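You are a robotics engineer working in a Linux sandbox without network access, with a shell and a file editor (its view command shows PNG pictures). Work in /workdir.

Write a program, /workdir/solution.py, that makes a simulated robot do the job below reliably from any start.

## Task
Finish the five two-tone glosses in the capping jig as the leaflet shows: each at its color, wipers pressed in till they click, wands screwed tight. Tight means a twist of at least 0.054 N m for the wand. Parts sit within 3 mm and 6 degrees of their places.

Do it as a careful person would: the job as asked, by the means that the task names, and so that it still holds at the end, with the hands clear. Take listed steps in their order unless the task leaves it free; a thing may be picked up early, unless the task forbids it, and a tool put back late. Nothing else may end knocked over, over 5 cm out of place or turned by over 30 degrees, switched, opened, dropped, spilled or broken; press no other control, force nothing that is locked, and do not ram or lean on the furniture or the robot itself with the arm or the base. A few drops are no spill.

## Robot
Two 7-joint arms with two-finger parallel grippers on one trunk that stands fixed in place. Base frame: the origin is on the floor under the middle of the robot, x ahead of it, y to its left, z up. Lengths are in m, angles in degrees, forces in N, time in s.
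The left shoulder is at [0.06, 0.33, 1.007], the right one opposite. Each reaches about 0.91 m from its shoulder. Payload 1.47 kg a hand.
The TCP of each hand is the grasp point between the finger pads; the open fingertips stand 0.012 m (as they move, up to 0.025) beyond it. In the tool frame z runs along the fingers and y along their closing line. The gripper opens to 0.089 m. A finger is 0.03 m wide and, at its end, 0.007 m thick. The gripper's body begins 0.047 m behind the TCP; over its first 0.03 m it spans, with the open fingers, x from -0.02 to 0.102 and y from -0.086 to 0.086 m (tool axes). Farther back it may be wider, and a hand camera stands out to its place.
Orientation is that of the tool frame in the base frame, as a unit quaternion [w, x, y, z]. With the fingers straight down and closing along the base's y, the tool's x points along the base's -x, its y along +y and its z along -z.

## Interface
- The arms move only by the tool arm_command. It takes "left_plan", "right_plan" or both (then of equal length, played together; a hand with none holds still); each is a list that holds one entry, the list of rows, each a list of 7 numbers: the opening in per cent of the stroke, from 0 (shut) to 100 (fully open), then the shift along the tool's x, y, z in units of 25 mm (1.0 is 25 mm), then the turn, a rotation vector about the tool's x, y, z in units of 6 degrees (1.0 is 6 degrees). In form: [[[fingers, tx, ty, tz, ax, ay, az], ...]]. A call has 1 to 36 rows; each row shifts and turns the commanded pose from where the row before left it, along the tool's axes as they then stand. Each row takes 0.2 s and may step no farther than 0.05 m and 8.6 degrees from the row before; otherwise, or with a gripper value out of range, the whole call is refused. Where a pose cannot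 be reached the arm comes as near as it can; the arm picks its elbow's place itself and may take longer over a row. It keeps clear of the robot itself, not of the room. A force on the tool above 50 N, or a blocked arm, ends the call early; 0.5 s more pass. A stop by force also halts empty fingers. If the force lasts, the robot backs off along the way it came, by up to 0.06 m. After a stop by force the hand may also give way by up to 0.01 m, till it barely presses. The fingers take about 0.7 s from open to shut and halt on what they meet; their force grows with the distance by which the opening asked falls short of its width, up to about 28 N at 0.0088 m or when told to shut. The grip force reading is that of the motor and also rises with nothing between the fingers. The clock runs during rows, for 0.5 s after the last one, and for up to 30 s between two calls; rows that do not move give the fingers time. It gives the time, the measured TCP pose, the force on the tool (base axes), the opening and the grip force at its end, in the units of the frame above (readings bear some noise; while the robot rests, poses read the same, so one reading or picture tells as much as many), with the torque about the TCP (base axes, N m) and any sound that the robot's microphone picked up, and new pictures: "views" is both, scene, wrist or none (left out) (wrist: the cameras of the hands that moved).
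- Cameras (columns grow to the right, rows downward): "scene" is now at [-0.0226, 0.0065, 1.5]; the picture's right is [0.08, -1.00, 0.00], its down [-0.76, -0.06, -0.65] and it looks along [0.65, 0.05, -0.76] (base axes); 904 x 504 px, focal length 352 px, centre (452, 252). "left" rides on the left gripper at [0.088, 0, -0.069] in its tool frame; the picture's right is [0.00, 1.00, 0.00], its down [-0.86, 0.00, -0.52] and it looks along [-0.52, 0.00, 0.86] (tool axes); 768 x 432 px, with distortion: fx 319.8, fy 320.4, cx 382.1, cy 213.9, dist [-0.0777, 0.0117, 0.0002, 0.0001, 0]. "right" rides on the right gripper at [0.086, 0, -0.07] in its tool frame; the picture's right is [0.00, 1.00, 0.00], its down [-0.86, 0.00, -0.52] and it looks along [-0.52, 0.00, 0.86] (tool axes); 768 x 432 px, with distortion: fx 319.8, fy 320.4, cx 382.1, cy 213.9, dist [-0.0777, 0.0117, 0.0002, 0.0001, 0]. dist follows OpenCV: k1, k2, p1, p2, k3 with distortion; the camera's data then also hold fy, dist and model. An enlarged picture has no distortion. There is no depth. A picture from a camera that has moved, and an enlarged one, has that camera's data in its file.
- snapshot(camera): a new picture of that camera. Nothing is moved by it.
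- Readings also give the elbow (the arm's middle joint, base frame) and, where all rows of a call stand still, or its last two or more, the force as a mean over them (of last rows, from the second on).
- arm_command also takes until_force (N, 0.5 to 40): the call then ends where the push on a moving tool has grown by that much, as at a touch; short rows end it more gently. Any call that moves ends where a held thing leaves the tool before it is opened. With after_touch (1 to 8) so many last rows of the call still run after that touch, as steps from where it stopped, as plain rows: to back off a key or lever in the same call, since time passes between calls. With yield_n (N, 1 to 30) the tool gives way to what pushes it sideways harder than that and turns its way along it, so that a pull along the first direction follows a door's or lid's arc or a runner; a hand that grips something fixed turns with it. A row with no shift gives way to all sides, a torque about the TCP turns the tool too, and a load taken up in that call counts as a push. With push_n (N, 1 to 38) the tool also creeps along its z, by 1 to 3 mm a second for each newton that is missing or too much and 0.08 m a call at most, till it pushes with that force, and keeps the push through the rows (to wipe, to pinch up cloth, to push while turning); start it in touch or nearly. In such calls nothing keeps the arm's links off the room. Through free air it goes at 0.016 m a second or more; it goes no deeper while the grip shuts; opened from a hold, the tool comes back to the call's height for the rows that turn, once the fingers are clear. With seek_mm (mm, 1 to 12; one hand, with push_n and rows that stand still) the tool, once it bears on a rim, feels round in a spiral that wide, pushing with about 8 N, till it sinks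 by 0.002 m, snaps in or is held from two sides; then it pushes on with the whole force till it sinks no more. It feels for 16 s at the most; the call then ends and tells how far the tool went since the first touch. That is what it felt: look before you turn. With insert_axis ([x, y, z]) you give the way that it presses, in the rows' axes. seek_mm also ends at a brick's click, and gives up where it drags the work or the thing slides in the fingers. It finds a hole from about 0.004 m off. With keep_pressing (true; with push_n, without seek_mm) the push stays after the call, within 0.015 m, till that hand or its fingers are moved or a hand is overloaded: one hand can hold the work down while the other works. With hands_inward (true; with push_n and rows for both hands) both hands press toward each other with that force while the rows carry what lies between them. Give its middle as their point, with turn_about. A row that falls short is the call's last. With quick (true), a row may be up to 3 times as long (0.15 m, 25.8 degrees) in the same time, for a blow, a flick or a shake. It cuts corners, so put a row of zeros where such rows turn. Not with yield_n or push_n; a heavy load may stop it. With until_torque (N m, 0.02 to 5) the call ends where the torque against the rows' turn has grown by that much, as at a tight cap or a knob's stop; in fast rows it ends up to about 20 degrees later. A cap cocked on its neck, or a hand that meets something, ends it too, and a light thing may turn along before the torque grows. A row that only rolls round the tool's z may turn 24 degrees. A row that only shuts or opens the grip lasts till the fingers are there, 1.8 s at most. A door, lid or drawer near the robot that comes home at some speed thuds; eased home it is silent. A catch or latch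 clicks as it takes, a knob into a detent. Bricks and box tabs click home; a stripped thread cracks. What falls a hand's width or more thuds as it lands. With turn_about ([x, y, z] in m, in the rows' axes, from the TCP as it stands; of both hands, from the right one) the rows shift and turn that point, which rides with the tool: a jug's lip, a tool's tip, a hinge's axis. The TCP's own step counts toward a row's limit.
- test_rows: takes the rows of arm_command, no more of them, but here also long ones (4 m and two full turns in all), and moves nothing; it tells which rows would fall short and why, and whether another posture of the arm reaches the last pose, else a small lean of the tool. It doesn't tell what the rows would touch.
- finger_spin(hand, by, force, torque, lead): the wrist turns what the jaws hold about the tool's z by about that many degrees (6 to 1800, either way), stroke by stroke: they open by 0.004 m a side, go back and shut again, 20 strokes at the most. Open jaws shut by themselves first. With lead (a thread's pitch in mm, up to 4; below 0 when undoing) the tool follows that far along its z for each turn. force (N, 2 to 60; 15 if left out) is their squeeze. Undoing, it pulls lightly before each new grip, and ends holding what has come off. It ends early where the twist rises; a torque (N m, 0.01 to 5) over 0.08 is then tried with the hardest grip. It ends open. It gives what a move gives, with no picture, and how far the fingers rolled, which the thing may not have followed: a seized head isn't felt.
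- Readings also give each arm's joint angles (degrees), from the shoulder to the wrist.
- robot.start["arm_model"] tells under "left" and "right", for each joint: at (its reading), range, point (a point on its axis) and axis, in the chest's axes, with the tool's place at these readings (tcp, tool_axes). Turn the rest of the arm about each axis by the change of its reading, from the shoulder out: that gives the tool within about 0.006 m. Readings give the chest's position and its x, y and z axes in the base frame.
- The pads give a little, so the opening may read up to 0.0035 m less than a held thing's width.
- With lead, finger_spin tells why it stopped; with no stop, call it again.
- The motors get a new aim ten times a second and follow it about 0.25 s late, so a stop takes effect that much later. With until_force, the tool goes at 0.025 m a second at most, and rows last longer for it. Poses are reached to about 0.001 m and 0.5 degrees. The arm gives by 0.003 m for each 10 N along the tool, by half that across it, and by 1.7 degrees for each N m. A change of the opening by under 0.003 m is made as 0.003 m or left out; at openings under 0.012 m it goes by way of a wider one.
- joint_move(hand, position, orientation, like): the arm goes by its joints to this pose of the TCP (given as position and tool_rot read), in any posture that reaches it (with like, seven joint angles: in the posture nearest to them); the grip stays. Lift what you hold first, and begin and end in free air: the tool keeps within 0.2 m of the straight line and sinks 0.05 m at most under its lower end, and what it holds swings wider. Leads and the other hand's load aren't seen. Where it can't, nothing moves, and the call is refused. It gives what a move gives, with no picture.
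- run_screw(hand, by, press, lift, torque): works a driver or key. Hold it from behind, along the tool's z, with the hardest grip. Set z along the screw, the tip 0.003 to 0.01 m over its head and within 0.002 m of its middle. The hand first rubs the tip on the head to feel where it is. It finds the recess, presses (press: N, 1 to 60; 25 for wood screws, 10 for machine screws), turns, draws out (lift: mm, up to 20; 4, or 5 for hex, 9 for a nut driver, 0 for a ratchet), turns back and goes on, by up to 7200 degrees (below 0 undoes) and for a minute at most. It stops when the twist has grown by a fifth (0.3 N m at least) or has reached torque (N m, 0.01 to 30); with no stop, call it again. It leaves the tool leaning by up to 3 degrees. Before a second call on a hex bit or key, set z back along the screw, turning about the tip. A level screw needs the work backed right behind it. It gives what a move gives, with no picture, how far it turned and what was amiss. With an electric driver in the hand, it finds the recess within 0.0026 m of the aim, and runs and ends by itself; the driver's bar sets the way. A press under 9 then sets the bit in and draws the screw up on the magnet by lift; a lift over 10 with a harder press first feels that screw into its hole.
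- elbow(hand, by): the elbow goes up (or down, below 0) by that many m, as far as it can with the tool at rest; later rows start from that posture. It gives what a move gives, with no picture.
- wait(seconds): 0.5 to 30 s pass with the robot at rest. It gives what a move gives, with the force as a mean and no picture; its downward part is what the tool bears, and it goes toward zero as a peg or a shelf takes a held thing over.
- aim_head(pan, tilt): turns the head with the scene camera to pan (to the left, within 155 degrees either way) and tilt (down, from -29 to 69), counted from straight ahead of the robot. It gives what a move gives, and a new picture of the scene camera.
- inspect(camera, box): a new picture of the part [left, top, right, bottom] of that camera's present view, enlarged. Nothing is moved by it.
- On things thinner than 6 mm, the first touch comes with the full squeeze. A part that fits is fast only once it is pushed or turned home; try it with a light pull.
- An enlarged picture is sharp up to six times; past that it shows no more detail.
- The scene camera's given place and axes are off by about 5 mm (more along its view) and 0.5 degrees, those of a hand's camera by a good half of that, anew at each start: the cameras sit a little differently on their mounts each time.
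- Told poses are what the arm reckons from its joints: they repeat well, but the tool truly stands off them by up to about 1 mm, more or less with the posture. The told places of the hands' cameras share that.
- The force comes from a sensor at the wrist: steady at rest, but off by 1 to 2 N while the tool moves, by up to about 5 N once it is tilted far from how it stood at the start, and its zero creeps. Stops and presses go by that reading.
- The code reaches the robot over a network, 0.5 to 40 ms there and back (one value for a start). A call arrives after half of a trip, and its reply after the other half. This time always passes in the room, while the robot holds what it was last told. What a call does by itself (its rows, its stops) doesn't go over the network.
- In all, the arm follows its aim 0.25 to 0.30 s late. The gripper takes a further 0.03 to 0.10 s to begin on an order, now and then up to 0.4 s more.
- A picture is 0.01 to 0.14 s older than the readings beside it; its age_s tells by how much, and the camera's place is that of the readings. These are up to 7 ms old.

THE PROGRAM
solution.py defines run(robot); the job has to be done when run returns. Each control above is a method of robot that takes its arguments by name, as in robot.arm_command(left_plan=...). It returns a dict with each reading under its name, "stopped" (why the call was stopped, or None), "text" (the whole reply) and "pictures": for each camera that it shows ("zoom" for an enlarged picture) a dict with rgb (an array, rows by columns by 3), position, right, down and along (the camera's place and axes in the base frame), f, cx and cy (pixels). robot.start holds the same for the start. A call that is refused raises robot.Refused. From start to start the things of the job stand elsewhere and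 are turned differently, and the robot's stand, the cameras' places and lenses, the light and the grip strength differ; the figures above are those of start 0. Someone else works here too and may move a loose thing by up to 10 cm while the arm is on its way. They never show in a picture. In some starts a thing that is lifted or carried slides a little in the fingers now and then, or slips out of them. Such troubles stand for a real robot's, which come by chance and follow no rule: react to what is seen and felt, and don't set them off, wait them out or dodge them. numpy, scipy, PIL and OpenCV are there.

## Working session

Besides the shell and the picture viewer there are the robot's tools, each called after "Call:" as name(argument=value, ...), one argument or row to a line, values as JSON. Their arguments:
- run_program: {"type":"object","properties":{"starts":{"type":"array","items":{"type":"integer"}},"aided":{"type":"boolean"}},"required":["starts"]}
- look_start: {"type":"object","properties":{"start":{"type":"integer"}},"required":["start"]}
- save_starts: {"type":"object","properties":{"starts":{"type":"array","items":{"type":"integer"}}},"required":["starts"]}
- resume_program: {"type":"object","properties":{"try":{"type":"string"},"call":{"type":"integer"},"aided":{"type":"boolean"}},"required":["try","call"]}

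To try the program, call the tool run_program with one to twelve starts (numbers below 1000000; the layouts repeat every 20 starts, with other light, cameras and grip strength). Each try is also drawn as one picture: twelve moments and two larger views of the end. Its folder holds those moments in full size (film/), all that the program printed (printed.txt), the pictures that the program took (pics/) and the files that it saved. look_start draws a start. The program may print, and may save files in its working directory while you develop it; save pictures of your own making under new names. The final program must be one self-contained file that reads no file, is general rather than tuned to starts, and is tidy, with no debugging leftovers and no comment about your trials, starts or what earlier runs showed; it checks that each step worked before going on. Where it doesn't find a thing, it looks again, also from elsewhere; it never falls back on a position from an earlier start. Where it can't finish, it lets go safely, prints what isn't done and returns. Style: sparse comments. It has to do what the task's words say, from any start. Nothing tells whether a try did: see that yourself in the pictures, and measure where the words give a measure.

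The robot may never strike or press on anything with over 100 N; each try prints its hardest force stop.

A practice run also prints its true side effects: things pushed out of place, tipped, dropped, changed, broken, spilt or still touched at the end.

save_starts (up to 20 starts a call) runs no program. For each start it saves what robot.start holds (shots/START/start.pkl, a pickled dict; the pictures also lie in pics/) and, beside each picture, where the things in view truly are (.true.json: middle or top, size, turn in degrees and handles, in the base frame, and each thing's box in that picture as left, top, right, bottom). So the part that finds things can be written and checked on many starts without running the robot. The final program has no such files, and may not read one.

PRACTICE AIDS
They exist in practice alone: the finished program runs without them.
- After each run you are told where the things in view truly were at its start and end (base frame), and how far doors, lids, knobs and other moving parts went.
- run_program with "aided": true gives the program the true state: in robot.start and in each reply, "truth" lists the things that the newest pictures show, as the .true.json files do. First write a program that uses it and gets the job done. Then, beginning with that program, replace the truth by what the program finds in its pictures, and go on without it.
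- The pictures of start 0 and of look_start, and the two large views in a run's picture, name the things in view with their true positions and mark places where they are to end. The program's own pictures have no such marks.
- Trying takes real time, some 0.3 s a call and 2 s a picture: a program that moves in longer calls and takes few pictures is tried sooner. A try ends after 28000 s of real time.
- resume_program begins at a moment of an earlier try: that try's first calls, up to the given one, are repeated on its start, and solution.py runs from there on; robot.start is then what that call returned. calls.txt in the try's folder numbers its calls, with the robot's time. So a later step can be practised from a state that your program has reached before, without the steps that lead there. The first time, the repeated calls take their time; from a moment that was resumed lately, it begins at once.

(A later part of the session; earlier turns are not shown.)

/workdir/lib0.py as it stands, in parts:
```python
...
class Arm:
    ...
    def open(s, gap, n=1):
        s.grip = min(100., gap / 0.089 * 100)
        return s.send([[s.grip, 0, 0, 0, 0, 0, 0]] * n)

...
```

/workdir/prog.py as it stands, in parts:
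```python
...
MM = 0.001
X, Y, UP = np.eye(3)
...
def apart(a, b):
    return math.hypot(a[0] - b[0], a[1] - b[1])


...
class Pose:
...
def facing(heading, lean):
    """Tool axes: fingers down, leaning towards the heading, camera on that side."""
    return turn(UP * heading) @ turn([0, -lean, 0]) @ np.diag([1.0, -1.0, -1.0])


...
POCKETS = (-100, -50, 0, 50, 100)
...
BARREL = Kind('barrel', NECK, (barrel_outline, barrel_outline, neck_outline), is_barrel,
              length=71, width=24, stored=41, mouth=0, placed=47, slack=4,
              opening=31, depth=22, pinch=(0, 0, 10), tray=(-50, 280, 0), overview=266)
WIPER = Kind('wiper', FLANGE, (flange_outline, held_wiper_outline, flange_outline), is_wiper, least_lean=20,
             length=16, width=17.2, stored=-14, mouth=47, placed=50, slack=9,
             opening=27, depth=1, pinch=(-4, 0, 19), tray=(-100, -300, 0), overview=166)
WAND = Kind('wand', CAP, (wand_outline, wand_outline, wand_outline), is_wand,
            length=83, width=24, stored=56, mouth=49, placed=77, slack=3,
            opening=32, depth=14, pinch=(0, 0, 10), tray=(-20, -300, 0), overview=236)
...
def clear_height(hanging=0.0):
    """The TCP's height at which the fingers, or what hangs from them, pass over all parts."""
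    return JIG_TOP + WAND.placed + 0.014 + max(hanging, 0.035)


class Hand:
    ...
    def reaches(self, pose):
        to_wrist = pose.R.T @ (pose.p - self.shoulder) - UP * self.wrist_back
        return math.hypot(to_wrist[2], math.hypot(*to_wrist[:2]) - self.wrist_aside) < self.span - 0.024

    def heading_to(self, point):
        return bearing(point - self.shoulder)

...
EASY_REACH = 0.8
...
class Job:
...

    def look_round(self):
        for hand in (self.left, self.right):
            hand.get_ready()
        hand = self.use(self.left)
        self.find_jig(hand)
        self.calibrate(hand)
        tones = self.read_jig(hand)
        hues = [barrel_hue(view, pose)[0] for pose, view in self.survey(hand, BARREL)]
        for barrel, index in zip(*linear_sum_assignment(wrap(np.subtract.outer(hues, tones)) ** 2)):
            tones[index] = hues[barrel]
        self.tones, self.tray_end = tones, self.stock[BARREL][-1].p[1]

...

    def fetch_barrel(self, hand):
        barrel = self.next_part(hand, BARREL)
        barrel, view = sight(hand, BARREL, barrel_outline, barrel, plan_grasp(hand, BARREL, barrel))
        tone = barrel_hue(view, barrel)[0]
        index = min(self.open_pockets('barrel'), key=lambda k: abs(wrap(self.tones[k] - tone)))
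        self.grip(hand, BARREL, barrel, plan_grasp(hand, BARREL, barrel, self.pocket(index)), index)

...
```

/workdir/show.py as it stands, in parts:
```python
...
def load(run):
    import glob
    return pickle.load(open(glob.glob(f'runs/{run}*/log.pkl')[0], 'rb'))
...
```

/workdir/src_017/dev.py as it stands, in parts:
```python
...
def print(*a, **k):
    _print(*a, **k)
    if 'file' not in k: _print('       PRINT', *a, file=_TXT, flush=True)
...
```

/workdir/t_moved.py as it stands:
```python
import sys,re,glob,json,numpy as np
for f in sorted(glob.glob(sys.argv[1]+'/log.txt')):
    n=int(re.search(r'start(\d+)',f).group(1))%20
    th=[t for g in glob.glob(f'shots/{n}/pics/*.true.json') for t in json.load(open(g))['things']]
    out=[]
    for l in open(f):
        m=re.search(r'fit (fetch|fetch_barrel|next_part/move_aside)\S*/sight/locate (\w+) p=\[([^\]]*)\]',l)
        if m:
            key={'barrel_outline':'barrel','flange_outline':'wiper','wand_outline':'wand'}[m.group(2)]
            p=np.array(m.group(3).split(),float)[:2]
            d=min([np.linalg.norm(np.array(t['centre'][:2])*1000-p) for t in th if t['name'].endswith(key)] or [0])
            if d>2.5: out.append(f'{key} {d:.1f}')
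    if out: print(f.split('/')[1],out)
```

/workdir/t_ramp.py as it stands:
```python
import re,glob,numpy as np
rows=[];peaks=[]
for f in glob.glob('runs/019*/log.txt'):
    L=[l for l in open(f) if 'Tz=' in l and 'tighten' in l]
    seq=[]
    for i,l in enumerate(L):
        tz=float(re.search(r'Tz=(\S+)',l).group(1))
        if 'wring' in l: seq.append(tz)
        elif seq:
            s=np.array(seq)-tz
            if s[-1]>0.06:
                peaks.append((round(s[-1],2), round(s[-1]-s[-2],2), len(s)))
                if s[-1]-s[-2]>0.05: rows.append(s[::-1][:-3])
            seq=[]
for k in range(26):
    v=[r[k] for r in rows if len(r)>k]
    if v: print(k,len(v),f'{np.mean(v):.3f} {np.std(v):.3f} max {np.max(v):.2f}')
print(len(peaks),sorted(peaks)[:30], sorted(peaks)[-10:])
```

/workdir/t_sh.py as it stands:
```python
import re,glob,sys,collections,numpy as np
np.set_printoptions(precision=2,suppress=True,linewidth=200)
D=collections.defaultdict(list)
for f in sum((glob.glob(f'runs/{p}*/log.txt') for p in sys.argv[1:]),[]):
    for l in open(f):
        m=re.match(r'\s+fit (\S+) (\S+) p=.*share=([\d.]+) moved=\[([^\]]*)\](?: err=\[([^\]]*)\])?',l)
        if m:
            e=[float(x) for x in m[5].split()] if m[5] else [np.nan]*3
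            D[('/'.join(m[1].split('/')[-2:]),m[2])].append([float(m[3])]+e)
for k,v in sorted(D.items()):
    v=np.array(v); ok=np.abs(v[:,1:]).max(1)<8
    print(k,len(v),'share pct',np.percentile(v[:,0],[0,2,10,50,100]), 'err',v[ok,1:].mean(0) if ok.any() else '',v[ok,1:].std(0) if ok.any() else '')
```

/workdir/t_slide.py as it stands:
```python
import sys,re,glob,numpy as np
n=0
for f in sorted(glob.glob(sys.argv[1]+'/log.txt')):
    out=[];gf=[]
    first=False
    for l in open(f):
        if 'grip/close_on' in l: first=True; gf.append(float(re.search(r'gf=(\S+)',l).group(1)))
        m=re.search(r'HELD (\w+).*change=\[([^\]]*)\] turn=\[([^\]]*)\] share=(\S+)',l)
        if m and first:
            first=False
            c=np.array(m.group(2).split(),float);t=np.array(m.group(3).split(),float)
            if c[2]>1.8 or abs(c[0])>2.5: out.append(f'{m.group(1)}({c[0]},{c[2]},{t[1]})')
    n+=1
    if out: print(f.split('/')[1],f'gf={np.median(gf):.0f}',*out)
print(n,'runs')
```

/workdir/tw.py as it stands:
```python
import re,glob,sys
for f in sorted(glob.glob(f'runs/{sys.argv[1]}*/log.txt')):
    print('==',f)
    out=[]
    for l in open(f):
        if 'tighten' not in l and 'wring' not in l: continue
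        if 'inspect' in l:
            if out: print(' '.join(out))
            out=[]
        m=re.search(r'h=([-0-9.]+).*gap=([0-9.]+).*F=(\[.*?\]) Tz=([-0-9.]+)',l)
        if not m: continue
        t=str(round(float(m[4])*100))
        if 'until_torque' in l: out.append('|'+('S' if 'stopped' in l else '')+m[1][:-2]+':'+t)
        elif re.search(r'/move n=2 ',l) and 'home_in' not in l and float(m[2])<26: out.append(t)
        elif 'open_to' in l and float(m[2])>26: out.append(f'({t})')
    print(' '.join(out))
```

Call:
run_program(
  starts=[120,121,122,123,124,125,127,129,132,133,139,128],
)

```text
start 120: the program ran to its end; ended at 918 s after 572 calls; force stops 0; side effects: none; picture: runs/020_start120/film.png
truly, at the start (base frame, m): glitter gloss barrel middle [0.586, 0.333, 0.799], turned -95.0 degrees; glitter gloss barrel middle [0.59, 0.241, 0.799], turned -91.0 degrees; glitter gloss barrel middle [0.582, 0.425, 0.799], turned -87.0 degrees; glitter gloss barrel middle [0.564, 0.286, 0.799], turned -83.0 degrees; glitter gloss barrel middle [0.56, 0.378, 0.799], turned -79.0 degrees; wiper middle [0.538, -0.166, 0.772], turned -93.0 degrees; wand middle [0.618, -0.17, 0.809], turned -93.0 degrees; wiper middle [0.536, -0.212, 0.772], turned -93.0 degrees; wand middle [0.616, -0.216, 0.809], turned -93.0 degrees; wiper middle [0.533, -0.258, 0.772], turned -93.0 degrees; wand middle [0.613, -0.262, 0.809], turned -93.0 degrees; wiper middle [0.531, -0.304, 0.772], turned -93.0 degrees; wand middle [0.61, -0.308, 0.809], turned -93.0 degrees; wiper middle [0.528, -0.35, 0.772], turned -93.0 degrees; wand middle [0.608, -0.354, 0.809], turned -93.0 degrees; filled tube tray middle [0.574, 0.332, 0.766], turned -87.0 degrees
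truly, at the end (base frame, m): glitter gloss barrel middle [0.625, 0.15, 0.805], turned -92.0 degrees; glitter gloss barrel middle [0.625, 0.1, 0.805], turned -92.0 degrees; glitter gloss barrel middle [0.625, 0.05, 0.805], turned -92.0 degrees; glitter gloss barrel middle [0.625, 0.0, 0.805], turned -92.0 degrees; glitter gloss barrel middle [0.625, -0.05, 0.805], turned -92.0 degrees; wiper middle [0.625, 0.15, 0.835], turned -70.0 degrees; wand middle [0.625, 0.15, 0.825], turned 110.0 degrees; wiper middle [0.625, 0.1, 0.835], turned -74.0 degrees; wand middle [0.625, 0.1, 0.825], turned 111.0 degrees; wiper middle [0.625, 0.05, 0.835], turned -79.0 degrees; wand middle [0.625, 0.05, 0.825], turned 112.0 degrees; wiper middle [0.625, 0.0, 0.835], turned -74.0 degrees; wand middle [0.625, 0.0, 0.825], turned 113.0 degrees; wiper middle [0.625, -0.05, 0.835], turned -67.0 degrees; wand middle [0.625, -0.05, 0.825], turned 114.0 degrees; filled tube tray middle [0.574, 0.332, 0.766], turned -87.0 degrees
real 1662 cpu 39

start 121: the program ran to its end; ended at 920 s after 556 calls; force stops 0; side effects: none; picture: runs/020_start121/film.png
truly, at the start (base frame, m): glitter gloss barrel middle [0.616, 0.397, 0.799], turned -95.0 degrees; glitter gloss barrel middle [0.622, 0.305, 0.799], turned -91.0 degrees; glitter gloss barrel middle [0.611, 0.489, 0.799], turned -87.0 degrees; glitter gloss barrel middle [0.595, 0.35, 0.799], turned -83.0 degrees; glitter gloss barrel middle [0.59, 0.442, 0.799], turned -79.0 degrees; wiper middle [0.504, -0.133, 0.772], turned -82.0 degrees; wand middle [0.583, -0.121, 0.809], turned -82.0 degrees; wiper middle [0.511, -0.179, 0.772], turned -82.0 degrees; wand middle [0.59, -0.167, 0.809], turned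 -82.0 degrees; wiper middle [0.518, -0.224, 0.772], turned -82.0 degrees; wand middle [0.597, -0.212, 0.809], turned -82.0 degrees; wiper middle [0.524, -0.27, 0.772], turned -82.0 degrees; wand middle [0.603, -0.258, 0.809], turned -82.0 degrees; wiper middle [0.531, -0.315, 0.772], turned -82.0 degrees; wand middle [0.61, -0.304, 0.809], turned -82.0 degrees; wand tray middle [0.562, -0.218, 0.787], turned -82.0 degrees
truly, at the end (base frame, m): glitter gloss barrel middle [0.625, 0.2, 0.805], turned -92.0 degrees; glitter gloss barrel middle [0.625, 0.15, 0.805], turned -92.0 degrees; glitter gloss barrel middle [0.625, 0.1, 0.805], turned -92.0 degrees; glitter gloss barrel middle [0.625, 0.05, 0.805], turned -92.0 degrees; glitter gloss barrel middle [0.625, 0.0, 0.805], turned -92.0 degrees; wand middle [0.625, 0.2, 0.825], turned 118.0 degrees; wiper middle [0.625, 0.15, 0.835], turned -72.0 degrees; wand middle [0.625, 0.15, 0.825], turned 120.0 degrees; wiper middle [0.625, 0.1, 0.835], turned -61.0 degrees; wand middle [0.625, 0.1, 0.825], turned 121.0 degrees; wiper middle [0.625, 0.05, 0.835], turned -41.0 degrees; wand middle [0.625, 0.05, 0.825], turned 123.0 degrees; wiper middle [0.625, 0.0, 0.835], turned -32.0 degrees; wand middle [0.625, 0.0, 0.825], turned 124.0 degrees; filled tube tray middle [0.604, 0.397, 0.766], turned -87.0 degrees; wand tray middle [0.562, -0.218, 0.787], turned -82.0 degrees
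real 1605 cpu 40

start 122: the program ran to its end; ended at 935 s after 575 calls; force stops 0; side effects: none; picture: runs/020_start122/film.png
truly, at the start (base frame, m): glitter gloss barrel middle [0.492, 0.241, 0.799], turned -97.0 degrees; glitter gloss barrel middle [0.494, 0.149, 0.799], turned -93.0 degrees; glitter gloss barrel middle [0.489, 0.332, 0.799], turned -89.0 degrees; glitter gloss barrel middle [0.469, 0.194, 0.799], turned -85.0 degrees; glitter gloss barrel middle [0.467, 0.286, 0.799], turned -81.0 degrees; wiper middle [0.479, -0.277, 0.772], turned -97.0 degrees; wand middle [0.558, -0.287, 0.809], turned -97.0 degrees; wiper middle [0.473, -0.323, 0.772], turned -97.0 degrees; wand middle [0.553, -0.332, 0.809], turned -97.0 degrees; wiper middle [0.468, -0.369, 0.772], turned -97.0 degrees; wand middle [0.547, -0.378, 0.809], turned -97.0 degrees; wiper middle [0.462, -0.414, 0.772], turned -97.0 degrees; wand middle [0.542, -0.424, 0.809], turned -97.0 degrees; wiper middle [0.457, -0.46, 0.772], turned -97.0 degrees; wand middle [0.536, -0.469, 0.809], turned -97.0 degrees; capping jig middle [0.575, -0.05, 0.777], turned -90.0 degrees
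truly, at the end (base frame, m): glitter gloss barrel middle [0.575, 0.05, 0.805], turned -92.0 degrees; glitter gloss barrel middle [0.575, 0.0, 0.805], turned -92.0 degrees; glitter gloss barrel middle [0.575, -0.05, 0.805], turned -92.0 degrees; glitter gloss barrel middle [0.575, -0.1, 0.805], turned -92.0 degrees; glitter gloss barrel middle [0.575, -0.15, 0.805], turned -92.0 degrees; wiper middle [0.575, 0.05, 0.835], turned -78.0 degrees; wand middle [0.575, 0.05, 0.825], turned 113.0 degrees; wiper middle [0.575, 0.0, 0.835], turned -73.0 degrees; wand middle [0.575, 0.0, 0.825], turned 114.0 degrees; wiper middle [0.575, -0.05, 0.835], turned -66.0 degrees; wand middle [0.575, -0.05, 0.825], turned 115.0 degrees; wiper middle [0.575, -0.1, 0.835], turned -53.0 degrees; wand middle [0.575, -0.1, 0.825], turned 116.0 degrees; wiper middle [0.575, -0.15, 0.835], turned -51.0 degrees; wand tray middle [0.513, -0.374, 0.787], turned -97.0 degrees; filled tube tray middle [0.48, 0.24, 0.766], turned -89.0 degrees
real 1605 cpu 40

start 123: the program ran to its end; ended at 934 s after 598 calls; force stops 0; side effects: none; picture: runs/020_start123/film.png
truly, at the start (base frame, m): glitter gloss barrel middle [0.621, 0.291, 0.799], turned -101.0 degrees; glitter gloss barrel middle [0.616, 0.199, 0.799], turned -97.0 degrees; glitter gloss barrel middle [0.626, 0.383, 0.799], turned -93.0 degrees; glitter gloss barrel middle [0.595, 0.246, 0.799], turned -89.0 degrees; glitter gloss barrel middle [0.6, 0.338, 0.799], turned -85.0 degrees; wiper middle [0.576, -0.199, 0.772], turned -86.0 degrees; wand middle [0.656, -0.193, 0.809], turned -86.0 degrees; wiper middle [0.58, -0.245, 0.772], turned -86.0 degrees; wand middle [0.659, -0.239, 0.809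], turned -86.0 degrees; wiper middle [0.583, -0.291, 0.772], turned -86.0 degrees; wand middle [0.663, -0.284, 0.809], turned -86.0 degrees; wiper middle [0.587, -0.336, 0.772], turned -86.0 degrees; wand middle [0.666, -0.33, 0.809], turned -86.0 degrees; wiper middle [0.59, -0.382, 0.772], turned -86.0 degrees; wand middle [0.67, -0.376, 0.809], turned -86.0 degrees; wand tray middle [0.628, -0.287, 0.787], turned -86.0 degrees
truly, at the end (base frame, m): glitter gloss barrel middle [0.675, 0.1, 0.805], turned -92.0 degrees; glitter gloss barrel middle [0.675, 0.05, 0.805], turned -92.0 degrees; glitter gloss barrel middle [0.675, 0.0, 0.805], turned -92.0 degrees; glitter gloss barrel middle [0.675, -0.05, 0.805], turned -92.0 degrees; glitter gloss barrel middle [0.675, -0.1, 0.805], turned -92.0 degrees; wiper middle [0.675, 0.1, 0.835], turned -74.0 degrees; wand middle [0.675, 0.1, 0.825], turned 115.0 degrees; wiper middle [0.675, 0.05, 0.835], turned -69.0 degrees; wand middle [0.675, 0.05, 0.825], turned 115.0 degrees; wiper middle [0.675, 0.0, 0.835], turned -63.0 degrees; wand middle [0.675, 0.0, 0.825], turned 116.0 degrees; wiper middle [0.675, -0.05, 0.835], turned -57.0 degrees; wand middle [0.675, -0.05, 0.825], turned 117.0 degrees; wiper middle [0.675, -0.1, 0.835], turned -55.0 degrees; wand middle [0.675, -0.1, 0.825], turned 118.0 degrees; filled tube tray middle [0.609, 0.292, 0.766], turned -93.0 degrees
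real 1732 cpu 39

start 124: the program ran to its end; ended at 957 s after 583 calls; force stops 0; side effects: none; picture: runs/020_start124/film.png
truly, at the start (base frame, m): glitter gloss barrel middle [0.599, 0.341, 0.799], turned -107.0 degrees; glitter gloss barrel middle [0.584, 0.251, 0.799], turned -103.0 degrees; glitter gloss barrel middle [0.614, 0.432, 0.799], turned -99.0 degrees; glitter gloss barrel middle [0.568, 0.3, 0.799], turned -95.0 degrees; glitter gloss barrel middle [0.583, 0.391, 0.799], turned -91.0 degrees; wiper middle [0.595, -0.139, 0.772], turned -91.0 degrees; wand middle [0.675, -0.141, 0.809], turned -91.0 degrees; wiper middle [0.594, -0.185, 0.772], turned -91.0 degrees; wand middle [0.674, -0.187, 0.809], turned -91.0 degrees; wiper middle [0.593, -0.231, 0.772], turned -91.0 degrees; wand middle [0.673, -0.233, 0.809], turned -91.0 degrees; wiper middle [0.592, -0.277, 0.772], turned -91.0 degrees; wand middle [0.672, -0.279, 0.809], turned -91.0 degrees; wiper middle [0.591, -0.323, 0.772], turned -91.0 degrees; wand middle [0.671, -0.325, 0.809], turned -91.0 degrees; filled tube tray middle [0.587, 0.343, 0.766], turned -99.0 degrees
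truly, at the end (base frame, m): glitter gloss barrel middle [0.675, 0.15, 0.805], turned -92.0 degrees; glitter gloss barrel middle [0.675, 0.1, 0.805], turned -92.0 degrees; glitter gloss barrel middle [0.675, 0.05, 0.805], turned -92.0 degrees; glitter gloss barrel middle [0.675, 0.0, 0.805], turned -92.0 degrees; glitter gloss barrel middle [0.675, -0.05, 0.805], turned -92.0 degrees; wiper middle [0.675, 0.15, 0.835], turned -70.0 degrees; wand middle [0.675, 0.15, 0.825], turned 108.0 degrees; wiper middle [0.675, 0.1, 0.835], turned -77.0 degrees; wand middle [0.675, 0.1, 0.825], turned 109.0 degrees; wiper middle [0.675, 0.05, 0.835], turned -81.0 degrees; wand middle [0.675, 0.05, 0.825], turned 109.0 degrees; wiper middle [0.675, 0.0, 0.835], turned -75.0 degrees; wand middle [0.675, 0.0, 0.825], turned 110.0 degrees; wiper middle [0.675, -0.05, 0.835], turned -71.0 degrees; wand middle [0.675, -0.05, 0.825], turned 111.0 degrees; filled tube tray middle [0.587, 0.343, 0.766], turned -99.0 degrees
real 1781 cpu 39

start 125: the program ran to its end; ended at 931 s after 575 calls; force stops 0; side effects: none; picture: runs/020_start125/film.png
truly, at the start (base frame, m): glitter gloss barrel middle [0.54, 0.235, 0.799], turned -108.0 degrees; glitter gloss barrel middle [0.523, 0.145, 0.799], turned -104.0 degrees; glitter gloss barrel middle [0.557, 0.326, 0.799], turned -100.0 degrees; glitter gloss barrel middle [0.508, 0.194, 0.799], turned -96.0 degrees; glitter gloss barrel middle [0.525, 0.285, 0.799], turned -92.0 degrees; wiper middle [0.48, -0.273, 0.772], turned -96.0 degrees; wand middle [0.56, -0.282, 0.809], turned -96.0 degrees; wiper middle [0.475, -0.319, 0.772], turned -96.0 degrees; wand middle [0.555, -0.328, 0.809], turned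 -96.0 degrees; wiper middle [0.47, -0.365, 0.772], turned -96.0 degrees; wand middle [0.55, -0.373, 0.809], turned -96.0 degrees; wiper middle [0.465, -0.411, 0.772], turned -96.0 degrees; wand middle [0.545, -0.419, 0.809], turned -96.0 degrees; wiper middle [0.461, -0.456, 0.772], turned -96.0 degrees; wand middle [0.54, -0.465, 0.809], turned -96.0 degrees; capping jig middle [0.575, -0.05, 0.777], turned -90.0 degrees
truly, at the end (base frame, m): glitter gloss barrel middle [0.575, 0.05, 0.805], turned -92.0 degrees; glitter gloss barrel middle [0.575, 0.0, 0.805], turned -92.0 degrees; glitter gloss barrel middle [0.575, -0.05, 0.805], turned -92.0 degrees; glitter gloss barrel middle [0.575, -0.1, 0.805], turned -92.0 degrees; glitter gloss barrel middle [0.575, -0.15, 0.805], turned -92.0 degrees; wiper middle [0.575, 0.05, 0.835], turned -73.0 degrees; wand middle [0.575, 0.05, 0.825], turned 112.0 degrees; wiper middle [0.575, 0.0, 0.835], turned -73.0 degrees; wand middle [0.575, 0.0, 0.825], turned 114.0 degrees; wiper middle [0.575, -0.05, 0.835], turned -65.0 degrees; wand middle [0.575, -0.05, 0.825], turned 116.0 degrees; wiper middle [0.575, -0.1, 0.835], turned -59.0 degrees; wand middle [0.575, -0.1, 0.825], turned 117.0 degrees; wiper middle [0.575, -0.15, 0.835], turned -56.0 degrees; wand middle [0.575, -0.15, 0.825], turned 117.0 degrees; wand tray middle [0.515, -0.37, 0.787], turned -96.0 degrees
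real 1642 cpu 40

start 127: the program ran to its end; ended at 929 s after 574 calls; force stops 0; side effects: none; picture: runs/020_start127/film.png
truly, at the start (base frame, m): glitter gloss barrel middle [0.502, 0.25, 0.799], turned -94.0 degrees; glitter gloss barrel middle [0.508, 0.158, 0.799], turned -90.0 degrees; glitter gloss barrel middle [0.497, 0.341, 0.799], turned -86.0 degrees; glitter gloss barrel middle [0.481, 0.202, 0.799], turned -82.0 degrees; glitter gloss barrel middle [0.476, 0.294, 0.799], turned -78.0 degrees; wiper middle [0.396, -0.278, 0.772], turned -80.0 degrees; wand middle [0.475, -0.265, 0.809], turned -80.0 degrees; wiper middle [0.404, -0.324, 0.772], turned -80.0 degrees; wand middle [0.482, -0.31, 0.809], turned -80.0 degrees; wiper middle [0.411, -0.369, 0.772], turned -80.0 degrees; wand middle [0.49, -0.356, 0.809], turned -80.0 degrees; wiper middle [0.419, -0.414, 0.772], turned -80.0 degrees; wand middle [0.498, -0.401, 0.809], turned -80.0 degrees; wiper middle [0.426, -0.46, 0.772], turned -80.0 degrees; wand middle [0.505, -0.447, 0.809], turned -80.0 degrees; capping jig middle [0.525, -0.05, 0.777], turned -90.0 degrees
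truly, at the end (base frame, m): glitter gloss barrel middle [0.525, 0.05, 0.805], turned -92.0 degrees; glitter gloss barrel middle [0.525, 0.0, 0.805], turned -92.0 degrees; glitter gloss barrel middle [0.525, -0.05, 0.805], turned -92.0 degrees; glitter gloss barrel middle [0.525, -0.1, 0.805], turned -91.0 degrees; glitter gloss barrel middle [0.525, -0.15, 0.805], turned -91.0 degrees; wiper middle [0.525, 0.05, 0.835], turned -53.0 degrees; wand middle [0.525, 0.05, 0.825], turned 129.0 degrees; wiper middle [0.525, 0.0, 0.835], turned -41.0 degrees; wand middle [0.525, 0.0, 0.825], turned 131.0 degrees; wiper middle [0.525, -0.05, 0.835], turned -42.0 degrees; wand middle [0.525, -0.05, 0.825], turned 132.0 degrees; wiper middle [0.525, -0.1, 0.835], turned -47.0 degrees; wand middle [0.525, -0.1, 0.825], turned 134.0 degrees; wiper middle [0.525, -0.15, 0.835], turned -47.0 degrees; wand middle [0.525, -0.15, 0.825], turned 134.0 degrees; wand tray middle [0.455, -0.362, 0.787], turned -80.0 degrees
real 1714 cpu 40

start 129: the program ran to its end; ended at 972 s after 599 calls; force stops 0; side effects: none; picture: runs/020_start129/film.png
truly, at the start (base frame, m): glitter gloss barrel middle [0.591, 0.398, 0.799], turned -102.0 degrees; glitter gloss barrel middle [0.585, 0.307, 0.799], turned -98.0 degrees; glitter gloss barrel middle [0.597, 0.49, 0.799], turned -94.0 degrees; glitter gloss barrel middle [0.564, 0.354, 0.799], turned -90.0 degrees; glitter gloss barrel middle [0.57, 0.446, 0.799], turned -86.0 degrees; wiper middle [0.52, -0.119, 0.772], turned -80.0 degrees; wand middle [0.599, -0.106, 0.809], turned -80.0 degrees; wiper middle [0.527, -0.165, 0.772], turned -80.0 degrees; wand middle [0.606, -0.151, 0.809], turned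 -80.0 degrees; wiper middle [0.535, -0.21, 0.772], turned -80.0 degrees; wand middle [0.614, -0.197, 0.809], turned -80.0 degrees; wiper middle [0.543, -0.255, 0.772], turned -80.0 degrees; wand middle [0.622, -0.242, 0.809], turned -80.0 degrees; wiper middle [0.551, -0.301, 0.772], turned -80.0 degrees; wand middle [0.63, -0.287, 0.809], turned -80.0 degrees; wand tray middle [0.58, -0.202, 0.787], turned -80.0 degrees
truly, at the end (base frame, m): glitter gloss barrel middle [0.625, 0.2, 0.805], turned -92.0 degrees; glitter gloss barrel middle [0.625, 0.15, 0.805], turned -92.0 degrees; glitter gloss barrel middle [0.625, 0.1, 0.805], turned -92.0 degrees; glitter gloss barrel middle [0.625, 0.05, 0.805], turned -92.0 degrees; glitter gloss barrel middle [0.625, 0.0, 0.805], turned -92.0 degrees; wiper middle [0.625, 0.2, 0.835], turned -61.0 degrees; wand middle [0.625, 0.2, 0.825], turned 118.0 degrees; wiper middle [0.625, 0.15, 0.835], turned -69.0 degrees; wand middle [0.625, 0.15, 0.825], turned 120.0 degrees; wiper middle [0.625, 0.1, 0.835], turned -64.0 degrees; wand middle [0.625, 0.1, 0.825], turned 121.0 degrees; wiper middle [0.625, 0.05, 0.835], turned -54.0 degrees; wand middle [0.625, 0.05, 0.825], turned 123.0 degrees; wiper middle [0.625, 0.0, 0.835], turned -50.0 degrees; wand middle [0.625, 0.0, 0.825], turned 124.0 degrees; filled tube tray middle [0.579, 0.399, 0.766], turned -94.0 degrees
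real 1747 cpu 41

start 132: the program ran to its end; ended at 981 s after 601 calls; force stops 0; side effects: none; picture: runs/020_start132/film.png
truly, at the start (base frame, m): glitter gloss barrel middle [0.658, 0.394, 0.799], turned -89.0 degrees; glitter gloss barrel middle [0.672, 0.303, 0.799], turned -85.0 degrees; glitter gloss barrel middle [0.643, 0.484, 0.799], turned -81.0 degrees; glitter gloss barrel middle [0.641, 0.344, 0.799], turned -77.0 degrees; glitter gloss barrel middle [0.627, 0.435, 0.799], turned -73.0 degrees; wiper middle [0.619, -0.121, 0.772], turned -95.0 degrees; wand middle [0.698, -0.128, 0.809], turned -95.0 degrees; wiper middle [0.615, -0.167, 0.772], turned -95.0 degrees; wand middle [0.695, -0.173, 0.809], turned -95.0 degrees; wiper middle [0.611, -0.213, 0.772], turned -95.0 degrees; wand middle [0.691, -0.219, 0.809], turned -95.0 degrees; wiper middle [0.607, -0.259, 0.772], turned -95.0 degrees; wand middle [0.687, -0.265, 0.809], turned -95.0 degrees; wiper middle [0.604, -0.305, 0.772], turned -95.0 degrees; wand middle [0.683, -0.311, 0.809], turned -95.0 degrees; capping leaflet middle [0.637, 0.759, 0.893], turned -90.0 degrees
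truly, at the end (base frame, m): glitter gloss barrel middle [0.725, 0.2, 0.805], turned -92.0 degrees; glitter gloss barrel middle [0.725, 0.15, 0.805], turned -91.0 degrees; glitter gloss barrel middle [0.725, 0.1, 0.805], turned -92.0 degrees; glitter gloss barrel middle [0.725, 0.05, 0.805], turned -92.0 degrees; glitter gloss barrel middle [0.725, 0.0, 0.805], turned -92.0 degrees; wiper middle [0.725, 0.2, 0.835], turned -68.0 degrees; wand middle [0.725, 0.2, 0.825], turned 108.0 degrees; wiper middle [0.725, 0.15, 0.835], turned -67.0 degrees; wand middle [0.725, 0.15, 0.825], turned 108.0 degrees; wiper middle [0.725, 0.1, 0.835], turned -77.0 degrees; wand middle [0.725, 0.1, 0.825], turned 107.0 degrees; wiper middle [0.725, 0.05, 0.835], turned -79.0 degrees; wand middle [0.725, 0.05, 0.825], turned 107.0 degrees; wiper middle [0.725, 0.0, 0.835], turned -78.0 degrees; wand middle [0.725, 0.0, 0.825], turned 111.0 degrees; filled tube tray middle [0.646, 0.392, 0.766], turned -81.0 degrees
real 1765 cpu 40

start 133: the program ran to its end; ended at 1060 s after 665 calls; force stops 0; side effects: none; picture: runs/020_start133/film.png
truly, at the start (base frame, m): glitter gloss barrel middle [0.705, 0.347, 0.799], turned -95.0 degrees; glitter gloss barrel middle [0.71, 0.255, 0.799], turned -91.0 degrees; glitter gloss barrel middle [0.699, 0.439, 0.799], turned -87.0 degrees; glitter gloss barrel middle [0.683, 0.3, 0.799], turned -83.0 degrees; glitter gloss barrel middle [0.678, 0.391, 0.799], turned -79.0 degrees; wiper middle [0.638, -0.169, 0.772], turned -87.0 degrees; wand middle [0.717, -0.165, 0.809], turned -87.0 degrees; wiper middle [0.64, -0.215, 0.772], turned -87.0 degrees; wand middle [0.72, -0.211, 0.809], turned -87.0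 degrees; wiper middle [0.642, -0.261, 0.772], turned -87.0 degrees; wand middle [0.722, -0.257, 0.809], turned -87.0 degrees; wiper middle [0.644, -0.307, 0.772], turned -87.0 degrees; wand middle [0.724, -0.303, 0.809], turned -87.0 degrees; wand middle [0.726, -0.349, 0.809], turned -87.0 degrees; capping leaflet middle [0.664, 0.71, 0.893], turned -89.0 degrees; lid middle [0.83, 0.75, 0.791], turned -87.0 degrees
truly, at the end (base frame, m): glitter gloss barrel middle [0.725, 0.15, 0.805], turned -91.0 degrees; glitter gloss barrel middle [0.725, 0.1, 0.805], turned -92.0 degrees; glitter gloss barrel middle [0.725, 0.05, 0.805], turned -92.0 degrees; glitter gloss barrel middle [0.725, 0.0, 0.805], turned -92.0 degrees; glitter gloss barrel middle [0.725, -0.05, 0.805], turned -91.0 degrees; wiper middle [0.725, 0.15, 0.835], turned -56.0 degrees; wand middle [0.725, 0.15, 0.825], turned 113.0 degrees; wiper middle [0.725, 0.1, 0.835], turned -74.0 degrees; wand middle [0.725, 0.1, 0.825], turned 113.0 degrees; wiper middle [0.725, 0.05, 0.835], turned -65.0 degrees; wand middle [0.725, 0.05, 0.825], turned 114.0 degrees; wiper middle [0.725, 0.0, 0.835], turned -65.0 degrees; wand middle [0.725, 0.0, 0.825], turned 115.0 degrees; wiper middle [0.725, -0.05, 0.835], turned -59.0 degrees; wand middle [0.725, -0.05, 0.825], turned 119.0 degrees
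real 1999 cpu 41

start 139: the program ran to its end; ended at 1062 s after 686 calls; force stops 0; side effects: none; picture: runs/020_start139/film.png
truly, at the start (base frame, m): glitter gloss barrel middle [0.717, 0.286, 0.799], turned -94.0 degrees; glitter gloss barrel middle [0.723, 0.195, 0.799], turned -90.0 degrees; glitter gloss barrel middle [0.711, 0.378, 0.799], turned -86.0 degrees; glitter gloss barrel middle [0.696, 0.239, 0.799], turned -82.0 degrees; glitter gloss barrel middle [0.69, 0.331, 0.799], turned -78.0 degrees; wiper middle [0.601, -0.183, 0.772], turned -91.0 degrees; wand middle [0.681, -0.184, 0.809], turned -91.0 degrees; wiper middle [0.6, -0.229, 0.772], turned -91.0 degrees; wand middle [0.68, -0.23, 0.809], turned -91.0 degrees; wiper middle [0.599, -0.275, 0.772], turned -91.0 degrees; wand middle [0.679, -0.276, 0.809], turned -91.0 degrees; wiper middle [0.599, -0.321, 0.772], turned -91.0 degrees; wand middle [0.679, -0.322, 0.809], turned -91.0 degrees; wiper middle [0.598, -0.367, 0.772], turned -91.0 degrees; wand middle [0.678, -0.368, 0.809], turned -91.0 degrees; capping leaflet middle [0.642, 0.654, 0.893], turned -89.0 degrees
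truly, at the end (base frame, m): glitter gloss barrel middle [0.725, 0.1, 0.805], turned -91.0 degrees; glitter gloss barrel middle [0.725, 0.05, 0.805], turned -91.0 degrees; glitter gloss barrel middle [0.725, 0.0, 0.805], turned -92.0 degrees; glitter gloss barrel middle [0.725, -0.05, 0.805], turned -92.0 degrees; glitter gloss barrel middle [0.725, -0.1, 0.805], turned -91.0 degrees; wiper middle [0.725, 0.1, 0.835], turned -78.0 degrees; wand middle [0.725, 0.1, 0.825], turned 108.0 degrees; wiper middle [0.725, 0.05, 0.835], turned -80.0 degrees; wand middle [0.725, 0.05, 0.825], turned 116.0 degrees; wiper middle [0.725, 0.0, 0.835], turned -73.0 degrees; wand middle [0.725, 0.0, 0.825], turned 109.0 degrees; wiper middle [0.725, -0.05, 0.835], turned -69.0 degrees; wand middle [0.725, -0.05, 0.825], turned 110.0 degrees; wiper middle [0.725, -0.1, 0.835], turned -67.0 degrees; wand middle [0.725, -0.1, 0.825], turned 111.0 degrees; wand tray middle [0.644, -0.276, 0.787], turned -91.0 degrees
real 2089 cpu 40

start 128: the program ran to its end; ended at 915 s after 572 calls; force stops 0; side effects: none; picture: runs/020_start128/film.png
truly, at the start (base frame, m): glitter gloss barrel middle [0.495, 0.343, 0.799], turned -99.0 degrees; glitter gloss barrel middle [0.494, 0.251, 0.799], turned -95.0 degrees; glitter gloss barrel middle [0.496, 0.435, 0.799], turned -91.0 degrees; glitter gloss barrel middle [0.471, 0.297, 0.799], turned -87.0 degrees; glitter gloss barrel middle [0.472, 0.389, 0.799], turned -83.0 degrees; wiper middle [0.497, -0.144, 0.772], turned -107.0 degrees; wand middle [0.574, -0.167, 0.809], turned -107.0 degrees; wiper middle [0.484, -0.188, 0.772], turned -107.0 degrees; wand middle [0.56, -0.211, 0.809], turned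 -107.0 degrees; wiper middle [0.471, -0.232, 0.772], turned -107.0 degrees; wand middle [0.547, -0.255, 0.809], turned -107.0 degrees; wiper middle [0.457, -0.276, 0.772], turned -107.0 degrees; wand middle [0.534, -0.299, 0.809], turned -107.0 degrees; wiper middle [0.444, -0.32, 0.772], turned -107.0 degrees; wand middle [0.52, -0.343, 0.809], turned -107.0 degrees; wand tray middle [0.514, -0.245, 0.787], turned -107.0 degrees
truly, at the end (base frame, m): glitter gloss barrel middle [0.575, 0.15, 0.805], turned -92.0 degrees; glitter gloss barrel middle [0.575, 0.1, 0.805], turned -92.0 degrees; glitter gloss barrel middle [0.575, 0.05, 0.805], turned -92.0 degrees; glitter gloss barrel middle [0.575, 0.0, 0.805], turned -92.0 degrees; glitter gloss barrel middle [0.575, -0.05, 0.805], turned -92.0 degrees; wiper middle [0.575, 0.15, 0.835], turned -92.0 degrees; wand middle [0.575, 0.15, 0.825], turned 93.0 degrees; wiper middle [0.575, 0.1, 0.835], turned -75.0 degrees; wand middle [0.575, 0.1, 0.825], turned 97.0 degrees; wiper middle [0.575, 0.05, 0.835], turned -80.0 degrees; wand middle [0.575, 0.05, 0.825], turned 103.0 degrees; wiper middle [0.575, 0.0, 0.835], turned -78.0 degrees; wand middle [0.575, 0.0, 0.825], turned 100.0 degrees; wiper middle [0.575, -0.05, 0.835], turned -81.0 degrees; wand middle [0.575, -0.05, 0.825], turned 102.0 degrees; filled tube tray middle [0.483, 0.343, 0.766], turned -91.0 degrees
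real 1608 cpu 39
```

```bash
cd /workdir; ls runs/020_start122/film; cat runs/020*/printed.txt | grep -v "^real"; python3 t_slide.py 'runs/020*'; python3 t_moved.py 'runs/020*'; sed -i 's/019/020/' t_ramp.py; python3 t_ramp.py | tail -1 | sed 's/np.float64//g' | cut -c1-400; python3 t_sh.py 020; for r in runs/020*; do echo -n "$(grep -c 'HELD barrel' $r/log.txt)/$(grep -c 'HELD wiper' $r/log.txt)/$(grep -c 'HELD wand' $r/log.txt) "; done; python3 tw.py 020_start122
```

```text
00_0s.png
01_40s.png
02_79s.png
03_105s.png
04_155s.png
05_216s.png
06_303s.png
07_424s.png
08_588s.png
09_690s.png
10_810s.png
11_935s.png
020_start121 gf=28 barrel(-0.5,2.0,0.3)
020_start125 gf=28 barrel(-0.9,3.1,0.5) barrel(-1.1,3.6,0.3)
020_start128 gf=23 barrel(-1.4,3.5,0.5)
020_start129 gf=25 barrel(-0.5,2.2,0.4)
12 runs
63 [((0.1), (0.01), 20), ((0.1), (0.02), 20), ((0.1), (0.02), 21), ((0.11), (0.02), 15), ((0.11), (0.03), 8), ((0.12), (0.01), 23), ((0.12), (0.01), 32), ((0.12), (0.02), 31), ((0.12), (0.02), 32), ((0.12), (0.03), 30), ((0.12), (0.04), 27), ((0.13), (0.03), 12), ((0.13), (0.03), 32), ((0.13), (0.04), 26), ((0.13), (0.04), 31), ((0.14), (0.04), 24), ((0.14), (0.04), 26), ((0.14), (0.04), 32), ((0.
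('aim/fit_held', 'barrel_outline') 64 share pct [0.55 0.6  0.7  0.84 0.93] err  
('aim/fit_held', 'held_wiper_outline') 60 share pct [0.82 0.85 0.88 0.92 0.98] err  
('aim/fit_held', 'wand_outline') 60 share pct [0.76 0.77 0.81 0.86 0.93] err  
('aim/fit_jig', 'jig_outline') 64 share pct [0.49 0.59 0.61 0.75 0.91] err  
('aim/locate', 'flange_outline') 60 share pct [0.74 0.74 0.79 0.85 1.  ] err  
('aim/locate', 'neck_outline') 60 share pct [0.5  0.57 0.61 0.67 0.76] err  
('bring_in_right_hand/fit_jig', 'jig_outline') 12 share pct [0.63 0.63 0.64 0.68 0.71] err  
('calibrate/calibrate', '<lambda>') 24 share pct [0.97 0.97 0.97 0.99 0.99] err  
('find_jig/fit_jig', 'jig_outline') 12 share pct [0.93 0.94 0.97 1.   1.  ] err  
('find_parts/locate', 'barrel_outline') 60 share pct [0.67 0.68 0.69 0.78 0.89] err  
('find_parts/locate', 'flange_outline') 72 share pct [0.53 0.54 0.56 0.79 0.97] err  
('find_parts/locate', 'wand_outline') 60 share pct [0.62 0.64 0.71 0.78 0.89] err  
('read_jig/fit_jig', 'jig_outline') 12 share pct [0.95 0.95 0.96 0.98 0.99] err  
('sight/locate', 'barrel_outline') 72 share pct [0.71 0.76 0.8  0.85 0.91] err  
('sight/locate', 'flange_outline') 60 share pct [0.9  0.92 0.93 0.98 1.  ] err  
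('sight/locate', 'wand_outline') 120 share pct [0.8  0.82 0.86 0.92 0.98] err  
6/5/5 5/5/5 6/5/5 5/5/5 5/5/5 5/5/5 5/5/5 5/5/5 6/5/5 5/5/5 5/5/5 6/5/5 == runs/020_start122/log.txt
|-50:2 (3) |-51:3 (2) |-50:3 (2) |S-14:-5 (1) 2 1 3 7 7 9 9 9 9 11 10 10 11 12 10 11 12 11 11 11 12 12 10 11 12 11 10 12 12 12 11 12 24 (2)
|-46:1 (3) |-45:3 (2) |-45:2 (1) |S-15:-4 (3) 2 2 8 12 12 11 12 12 12 11 12 11 12 12 12 12 11 11 26 (2)
|-41:2 (2) |-41:3 (2) |-41:4 (2) |S-8:0 (3) 2 2 2 9 11 11 10 12 12 12 10 11 11 13 13 12 12 12 12 13 14 11 20 (2) (-3)
|-102:-3 (-2) |-102:-1 (-2) |-102:-1 (-2) |S-63:-3 (-2) -2 -2 -2 3 1 3 3 4 4 5 4 6 6 5 6 6 6 6 7 7 7 6 8 8 7 7 8 8 7 7 8 8 7 8 18 (-2)
|-98:-2 (-2) |-98:-1 (-3) |-98:-1 (-2) |S-65:-4 (-2) -2 -2 -2 5 5 5 6 6 6 6 7 7 7 6 7 7 7 7 7 8 7 7 7 8 7 6 7 7 15 (-2)
```

View /workdir/runs/020_start122/film.png

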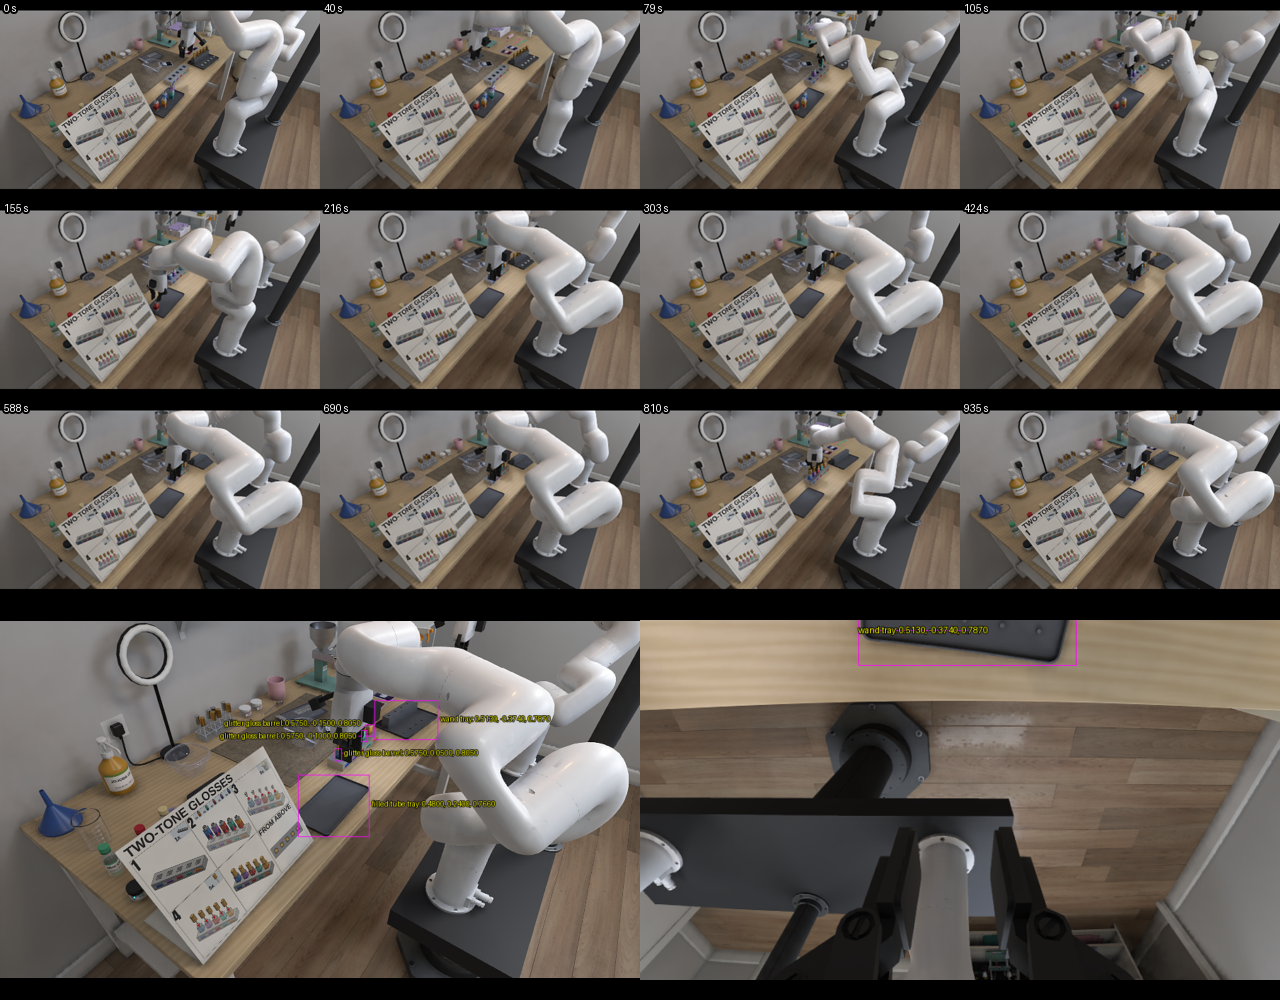

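```bash
cd /workdir && cat > t_map.py <<'E'
from prog import *
import pickle
class R: pass
r=R(); r.start=pickle.load(open('shots/0/start.pkl','rb'))
L,Rr=Hand(r,'left'),Hand(r,'right')
def lf(h,st,least=0):
    for l in range(least,70):
        if all(h.reaches(Pose(facing(hd,l),p)) for p,hd in st): return l
    return 99
print('x/y: barrel | wiper | wand | tighten | stand(L,R ok)')
for x in (0.475,0.525,0.625,0.675,0.725,0.775):
  for y in (-0.15,-0.1,-0.05,0,0.05,0.1,0.15,0.2):
    pk=[np.array([x,y+k*MM,0]) for k in POCKETS]
    z=clear_height(BARREL.length)
    b=max(lf(L,[(p+UP*z,0)]) for p in pk)
    out=[b]
    for kind,dx in ((WIPER,-0.1),(WAND,-0.02)):
        z=clear_height(kind.length); m=0
        for k,p in enumerate(pk[::-1]):
            part=np.array([x+dx,y-0.215-0.046*k,0])
            l,rr=(max(apart(h.shoulder,q) for q in (part,p)) for h in (L,Rr))
            h=L if rr>max(l,EASY_REACH) else Rr
            m=max(m,lf(h,[(q+UP*z,h.heading_to(q)) for q in (part,p)]))
        out.append(m)
    m=0
    for p in pk:
        h=L if p[1]>0 else Rr
        q=p+UP*0.921; hd=h.heading_to(q)
        sw=70 if lf(h,[(q,hd)])==0 else 45
        m=max(m,lf(h,[(q,hd+k*sw) for k in (-1,0,1)]))
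    out.append(m)
    st=[h.reaches(Pose(facing(0,31),[x-0.09,y,0.92])) for h in (L,Rr)]
    sv=lf(Rr,[(np.array([x+0.02,y-0.3,1.03]),0)],12), lf(L,[(np.array([x-0.01,y+0.28,1.06]),0)],12)
    print(x,y,out,st,sv)
E
python3 t_map.py; grep -h "HUE" runs/020_start12[0-3]/log.txt | tr -s ' ' | tr '\n' ';' | sed 's/HUE//g; s/fetch_barrel/fb/g; s/look_round/lr/g'
```

```text
x/y: barrel | wiper | wand | tighten | stand(L,R ok)
0.475 -0.15 [17, 0, 0, 0] [np.True_, np.True_] (12, 12)
0.475 -0.1 [2, 0, 0, 0] [np.True_, np.True_] (12, 12)
0.475 -0.05 [0, 0, 0, 0] [np.True_, np.True_] (12, 12)
0.475 0 [0, 0, 0, 0] [np.True_, np.True_] (12, 12)
0.475 0.05 [0, 0, 0, 0] [np.True_, np.True_] (12, 12)
0.475 0.1 [0, 0, 2, 0] [np.True_, np.True_] (12, 12)
0.475 0.15 [0, 8, 11, 0] [np.True_, np.True_] (12, 12)
0.475 0.2 [0, 17, 20, 0] [np.True_, np.True_] (12, 12)
0.525 -0.15 [27, 0, 0, 0] [np.True_, np.True_] (12, 12)
0.525 -0.1 [12, 0, 0, 0] [np.True_, np.True_] (12, 12)
0.525 -0.05 [0, 0, 0, 0] [np.True_, np.True_] (12, 12)
0.525 0 [0, 0, 0, 0] [np.True_, np.True_] (12, 12)
0.525 0.05 [0, 0, 1, 0] [np.True_, np.True_] (12, 12)
0.525 0.1 [0, 6, 9, 0] [np.True_, np.True_] (12, 12)
0.525 0.15 [0, 14, 17, 0] [np.True_, np.True_] (12, 12)
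0.525 0.2 [0, 24, 26, 0] [np.True_, np.True_] (12, 12)
0.625 -0.15 [52, 0, 0, 0] [np.True_, np.True_] (12, 12)
0.625 -0.1 [34, 0, 0, 0] [np.True_, np.True_] (12, 12)
0.625 -0.05 [21, 1, 4, 0] [np.True_, np.True_] (12, 12)
0.625 0 [12, 7, 10, 0] [np.True_, np.True_] (12, 12)
0.625 0.05 [4, 14, 17, 0] [np.True_, np.True_] (12, 12)
0.625 0.1 [0, 22, 24, 0] [np.True_, np.True_] (12, 12)
0.625 0.15 [0, 22, 24, 0] [np.True_, np.True_] (12, 12)
0.625 0.2 [0, 22, 24, 0] [np.True_, np.True_] (12, 12)
0.675 -0.15 [99, 0, 3, 0] [np.True_, np.True_] (12, 12)
0.675 -0.1 [47, 4, 7, 6] [np.True_, np.True_] (12, 12)
0.675 -0.05 [33, 10, 13, 6] [np.True_, np.True_] (12, 12)
0.675 0 [22, 16, 19, 6] [np.True_, np.True_] (12, 12)
0.675 0.05 [14, 23, 26, 6] [np.True_, np.True_] (12, 12)
0.675 0.1 [7, 23, 26, 6] [np.True_, np.True_] (12, 12)
0.675 0.15 [2, 23, 26, 0] [np.True_, np.True_] (12, 12)
0.675 0.2 [0, 23, 26, 0] [np.True_, np.True_] (12, 12)
0.725 -0.15 [99, 9, 12, 13] [np.True_, np.True_] (12, 13)
0.725 -0.1 [99, 14, 17, 20] [np.True_, np.True_] (12, 12)
0.725 -0.05 [47, 20, 22, 20] [np.True_, np.True_] (12, 12)
0.725 0 [34, 26, 29, 20] [np.True_, np.True_] (12, 12)
0.725 0.05 [25, 26, 34, 20] [np.True_, np.True_] (12, 12)
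0.725 0.1 [18, 26, 34, 20] [np.True_, np.True_] (12, 12)
0.725 0.15 [13, 26, 33, 14] [np.True_, np.True_] (15, 12)
0.725 0.2 [8, 26, 32, 8] [np.True_, np.False_] (18, 12)
0.775 -0.15 [99, 20, 23, 30] [np.False_, np.True_] (22, 23)
0.775 -0.1 [99, 25, 27, 38] [np.True_, np.True_] (21, 20)
0.775 -0.05 [99, 31, 33, 38] [np.True_, np.True_] (20, 18)
0.775 0 [50, 35, 41, 38] [np.True_, np.True_] (20, 17)
0.775 0.05 [38, 34, 48, 38] [np.True_, np.True_] (21, 17)
0.775 0.1 [30, 33, 47, 38] [np.True_, np.True_] (23, 17)
0.775 0.15 [24, 32, 46, 30] [np.True_, np.False_] (25, 18)
0.775 0.2 [19, 32, 45, 24] [np.True_, np.False_] (29, 20)
  labels [ 31. 180. 0. -85.4 -140.6];  lr 8 0.71;  lr 43 0.79;  lr -89 0.34;  lr -150 0.61;  lr -178 0.54;  fb -80 0.43;  fb 179 0.67;  fb -155 0.86;  fb 46 1.01;  fb -2 0.89;  labels [ 34.7 173.5 3.8 -70.3 -136.5];  lr 10 0.83;  lr 40 0.67;  lr -147 0.42;  lr 173 0.38;  lr -82 0.28;  fb -60 0.43;  fb 171 0.54;  fb -153 0.73;  fb 44 1.21;  fb 4 1.03;  labels [ 32.3 177.7 1.3 -81.1 -135.7];  lr 43 1.03;  lr 7 0.85;  lr -151 0.67;  lr -73 0.36;  lr 180 0.52;  fb -72 0.42;  fb 177 0.59;  fb -154 0.79;  fb 44 1.07;  fb 0 0.92;  labels [ 30. 177. 1.7 -78.1 -138.2];  lr 8 0.79;  lr 42 0.85;  lr -74 0.32;  lr -150 0.56;  lr 180 0.48;  fb -71 0.42;  fb 177 0.60;  fb -154 0.78;  fb 44 1.04;  fb 1 0.90;
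```

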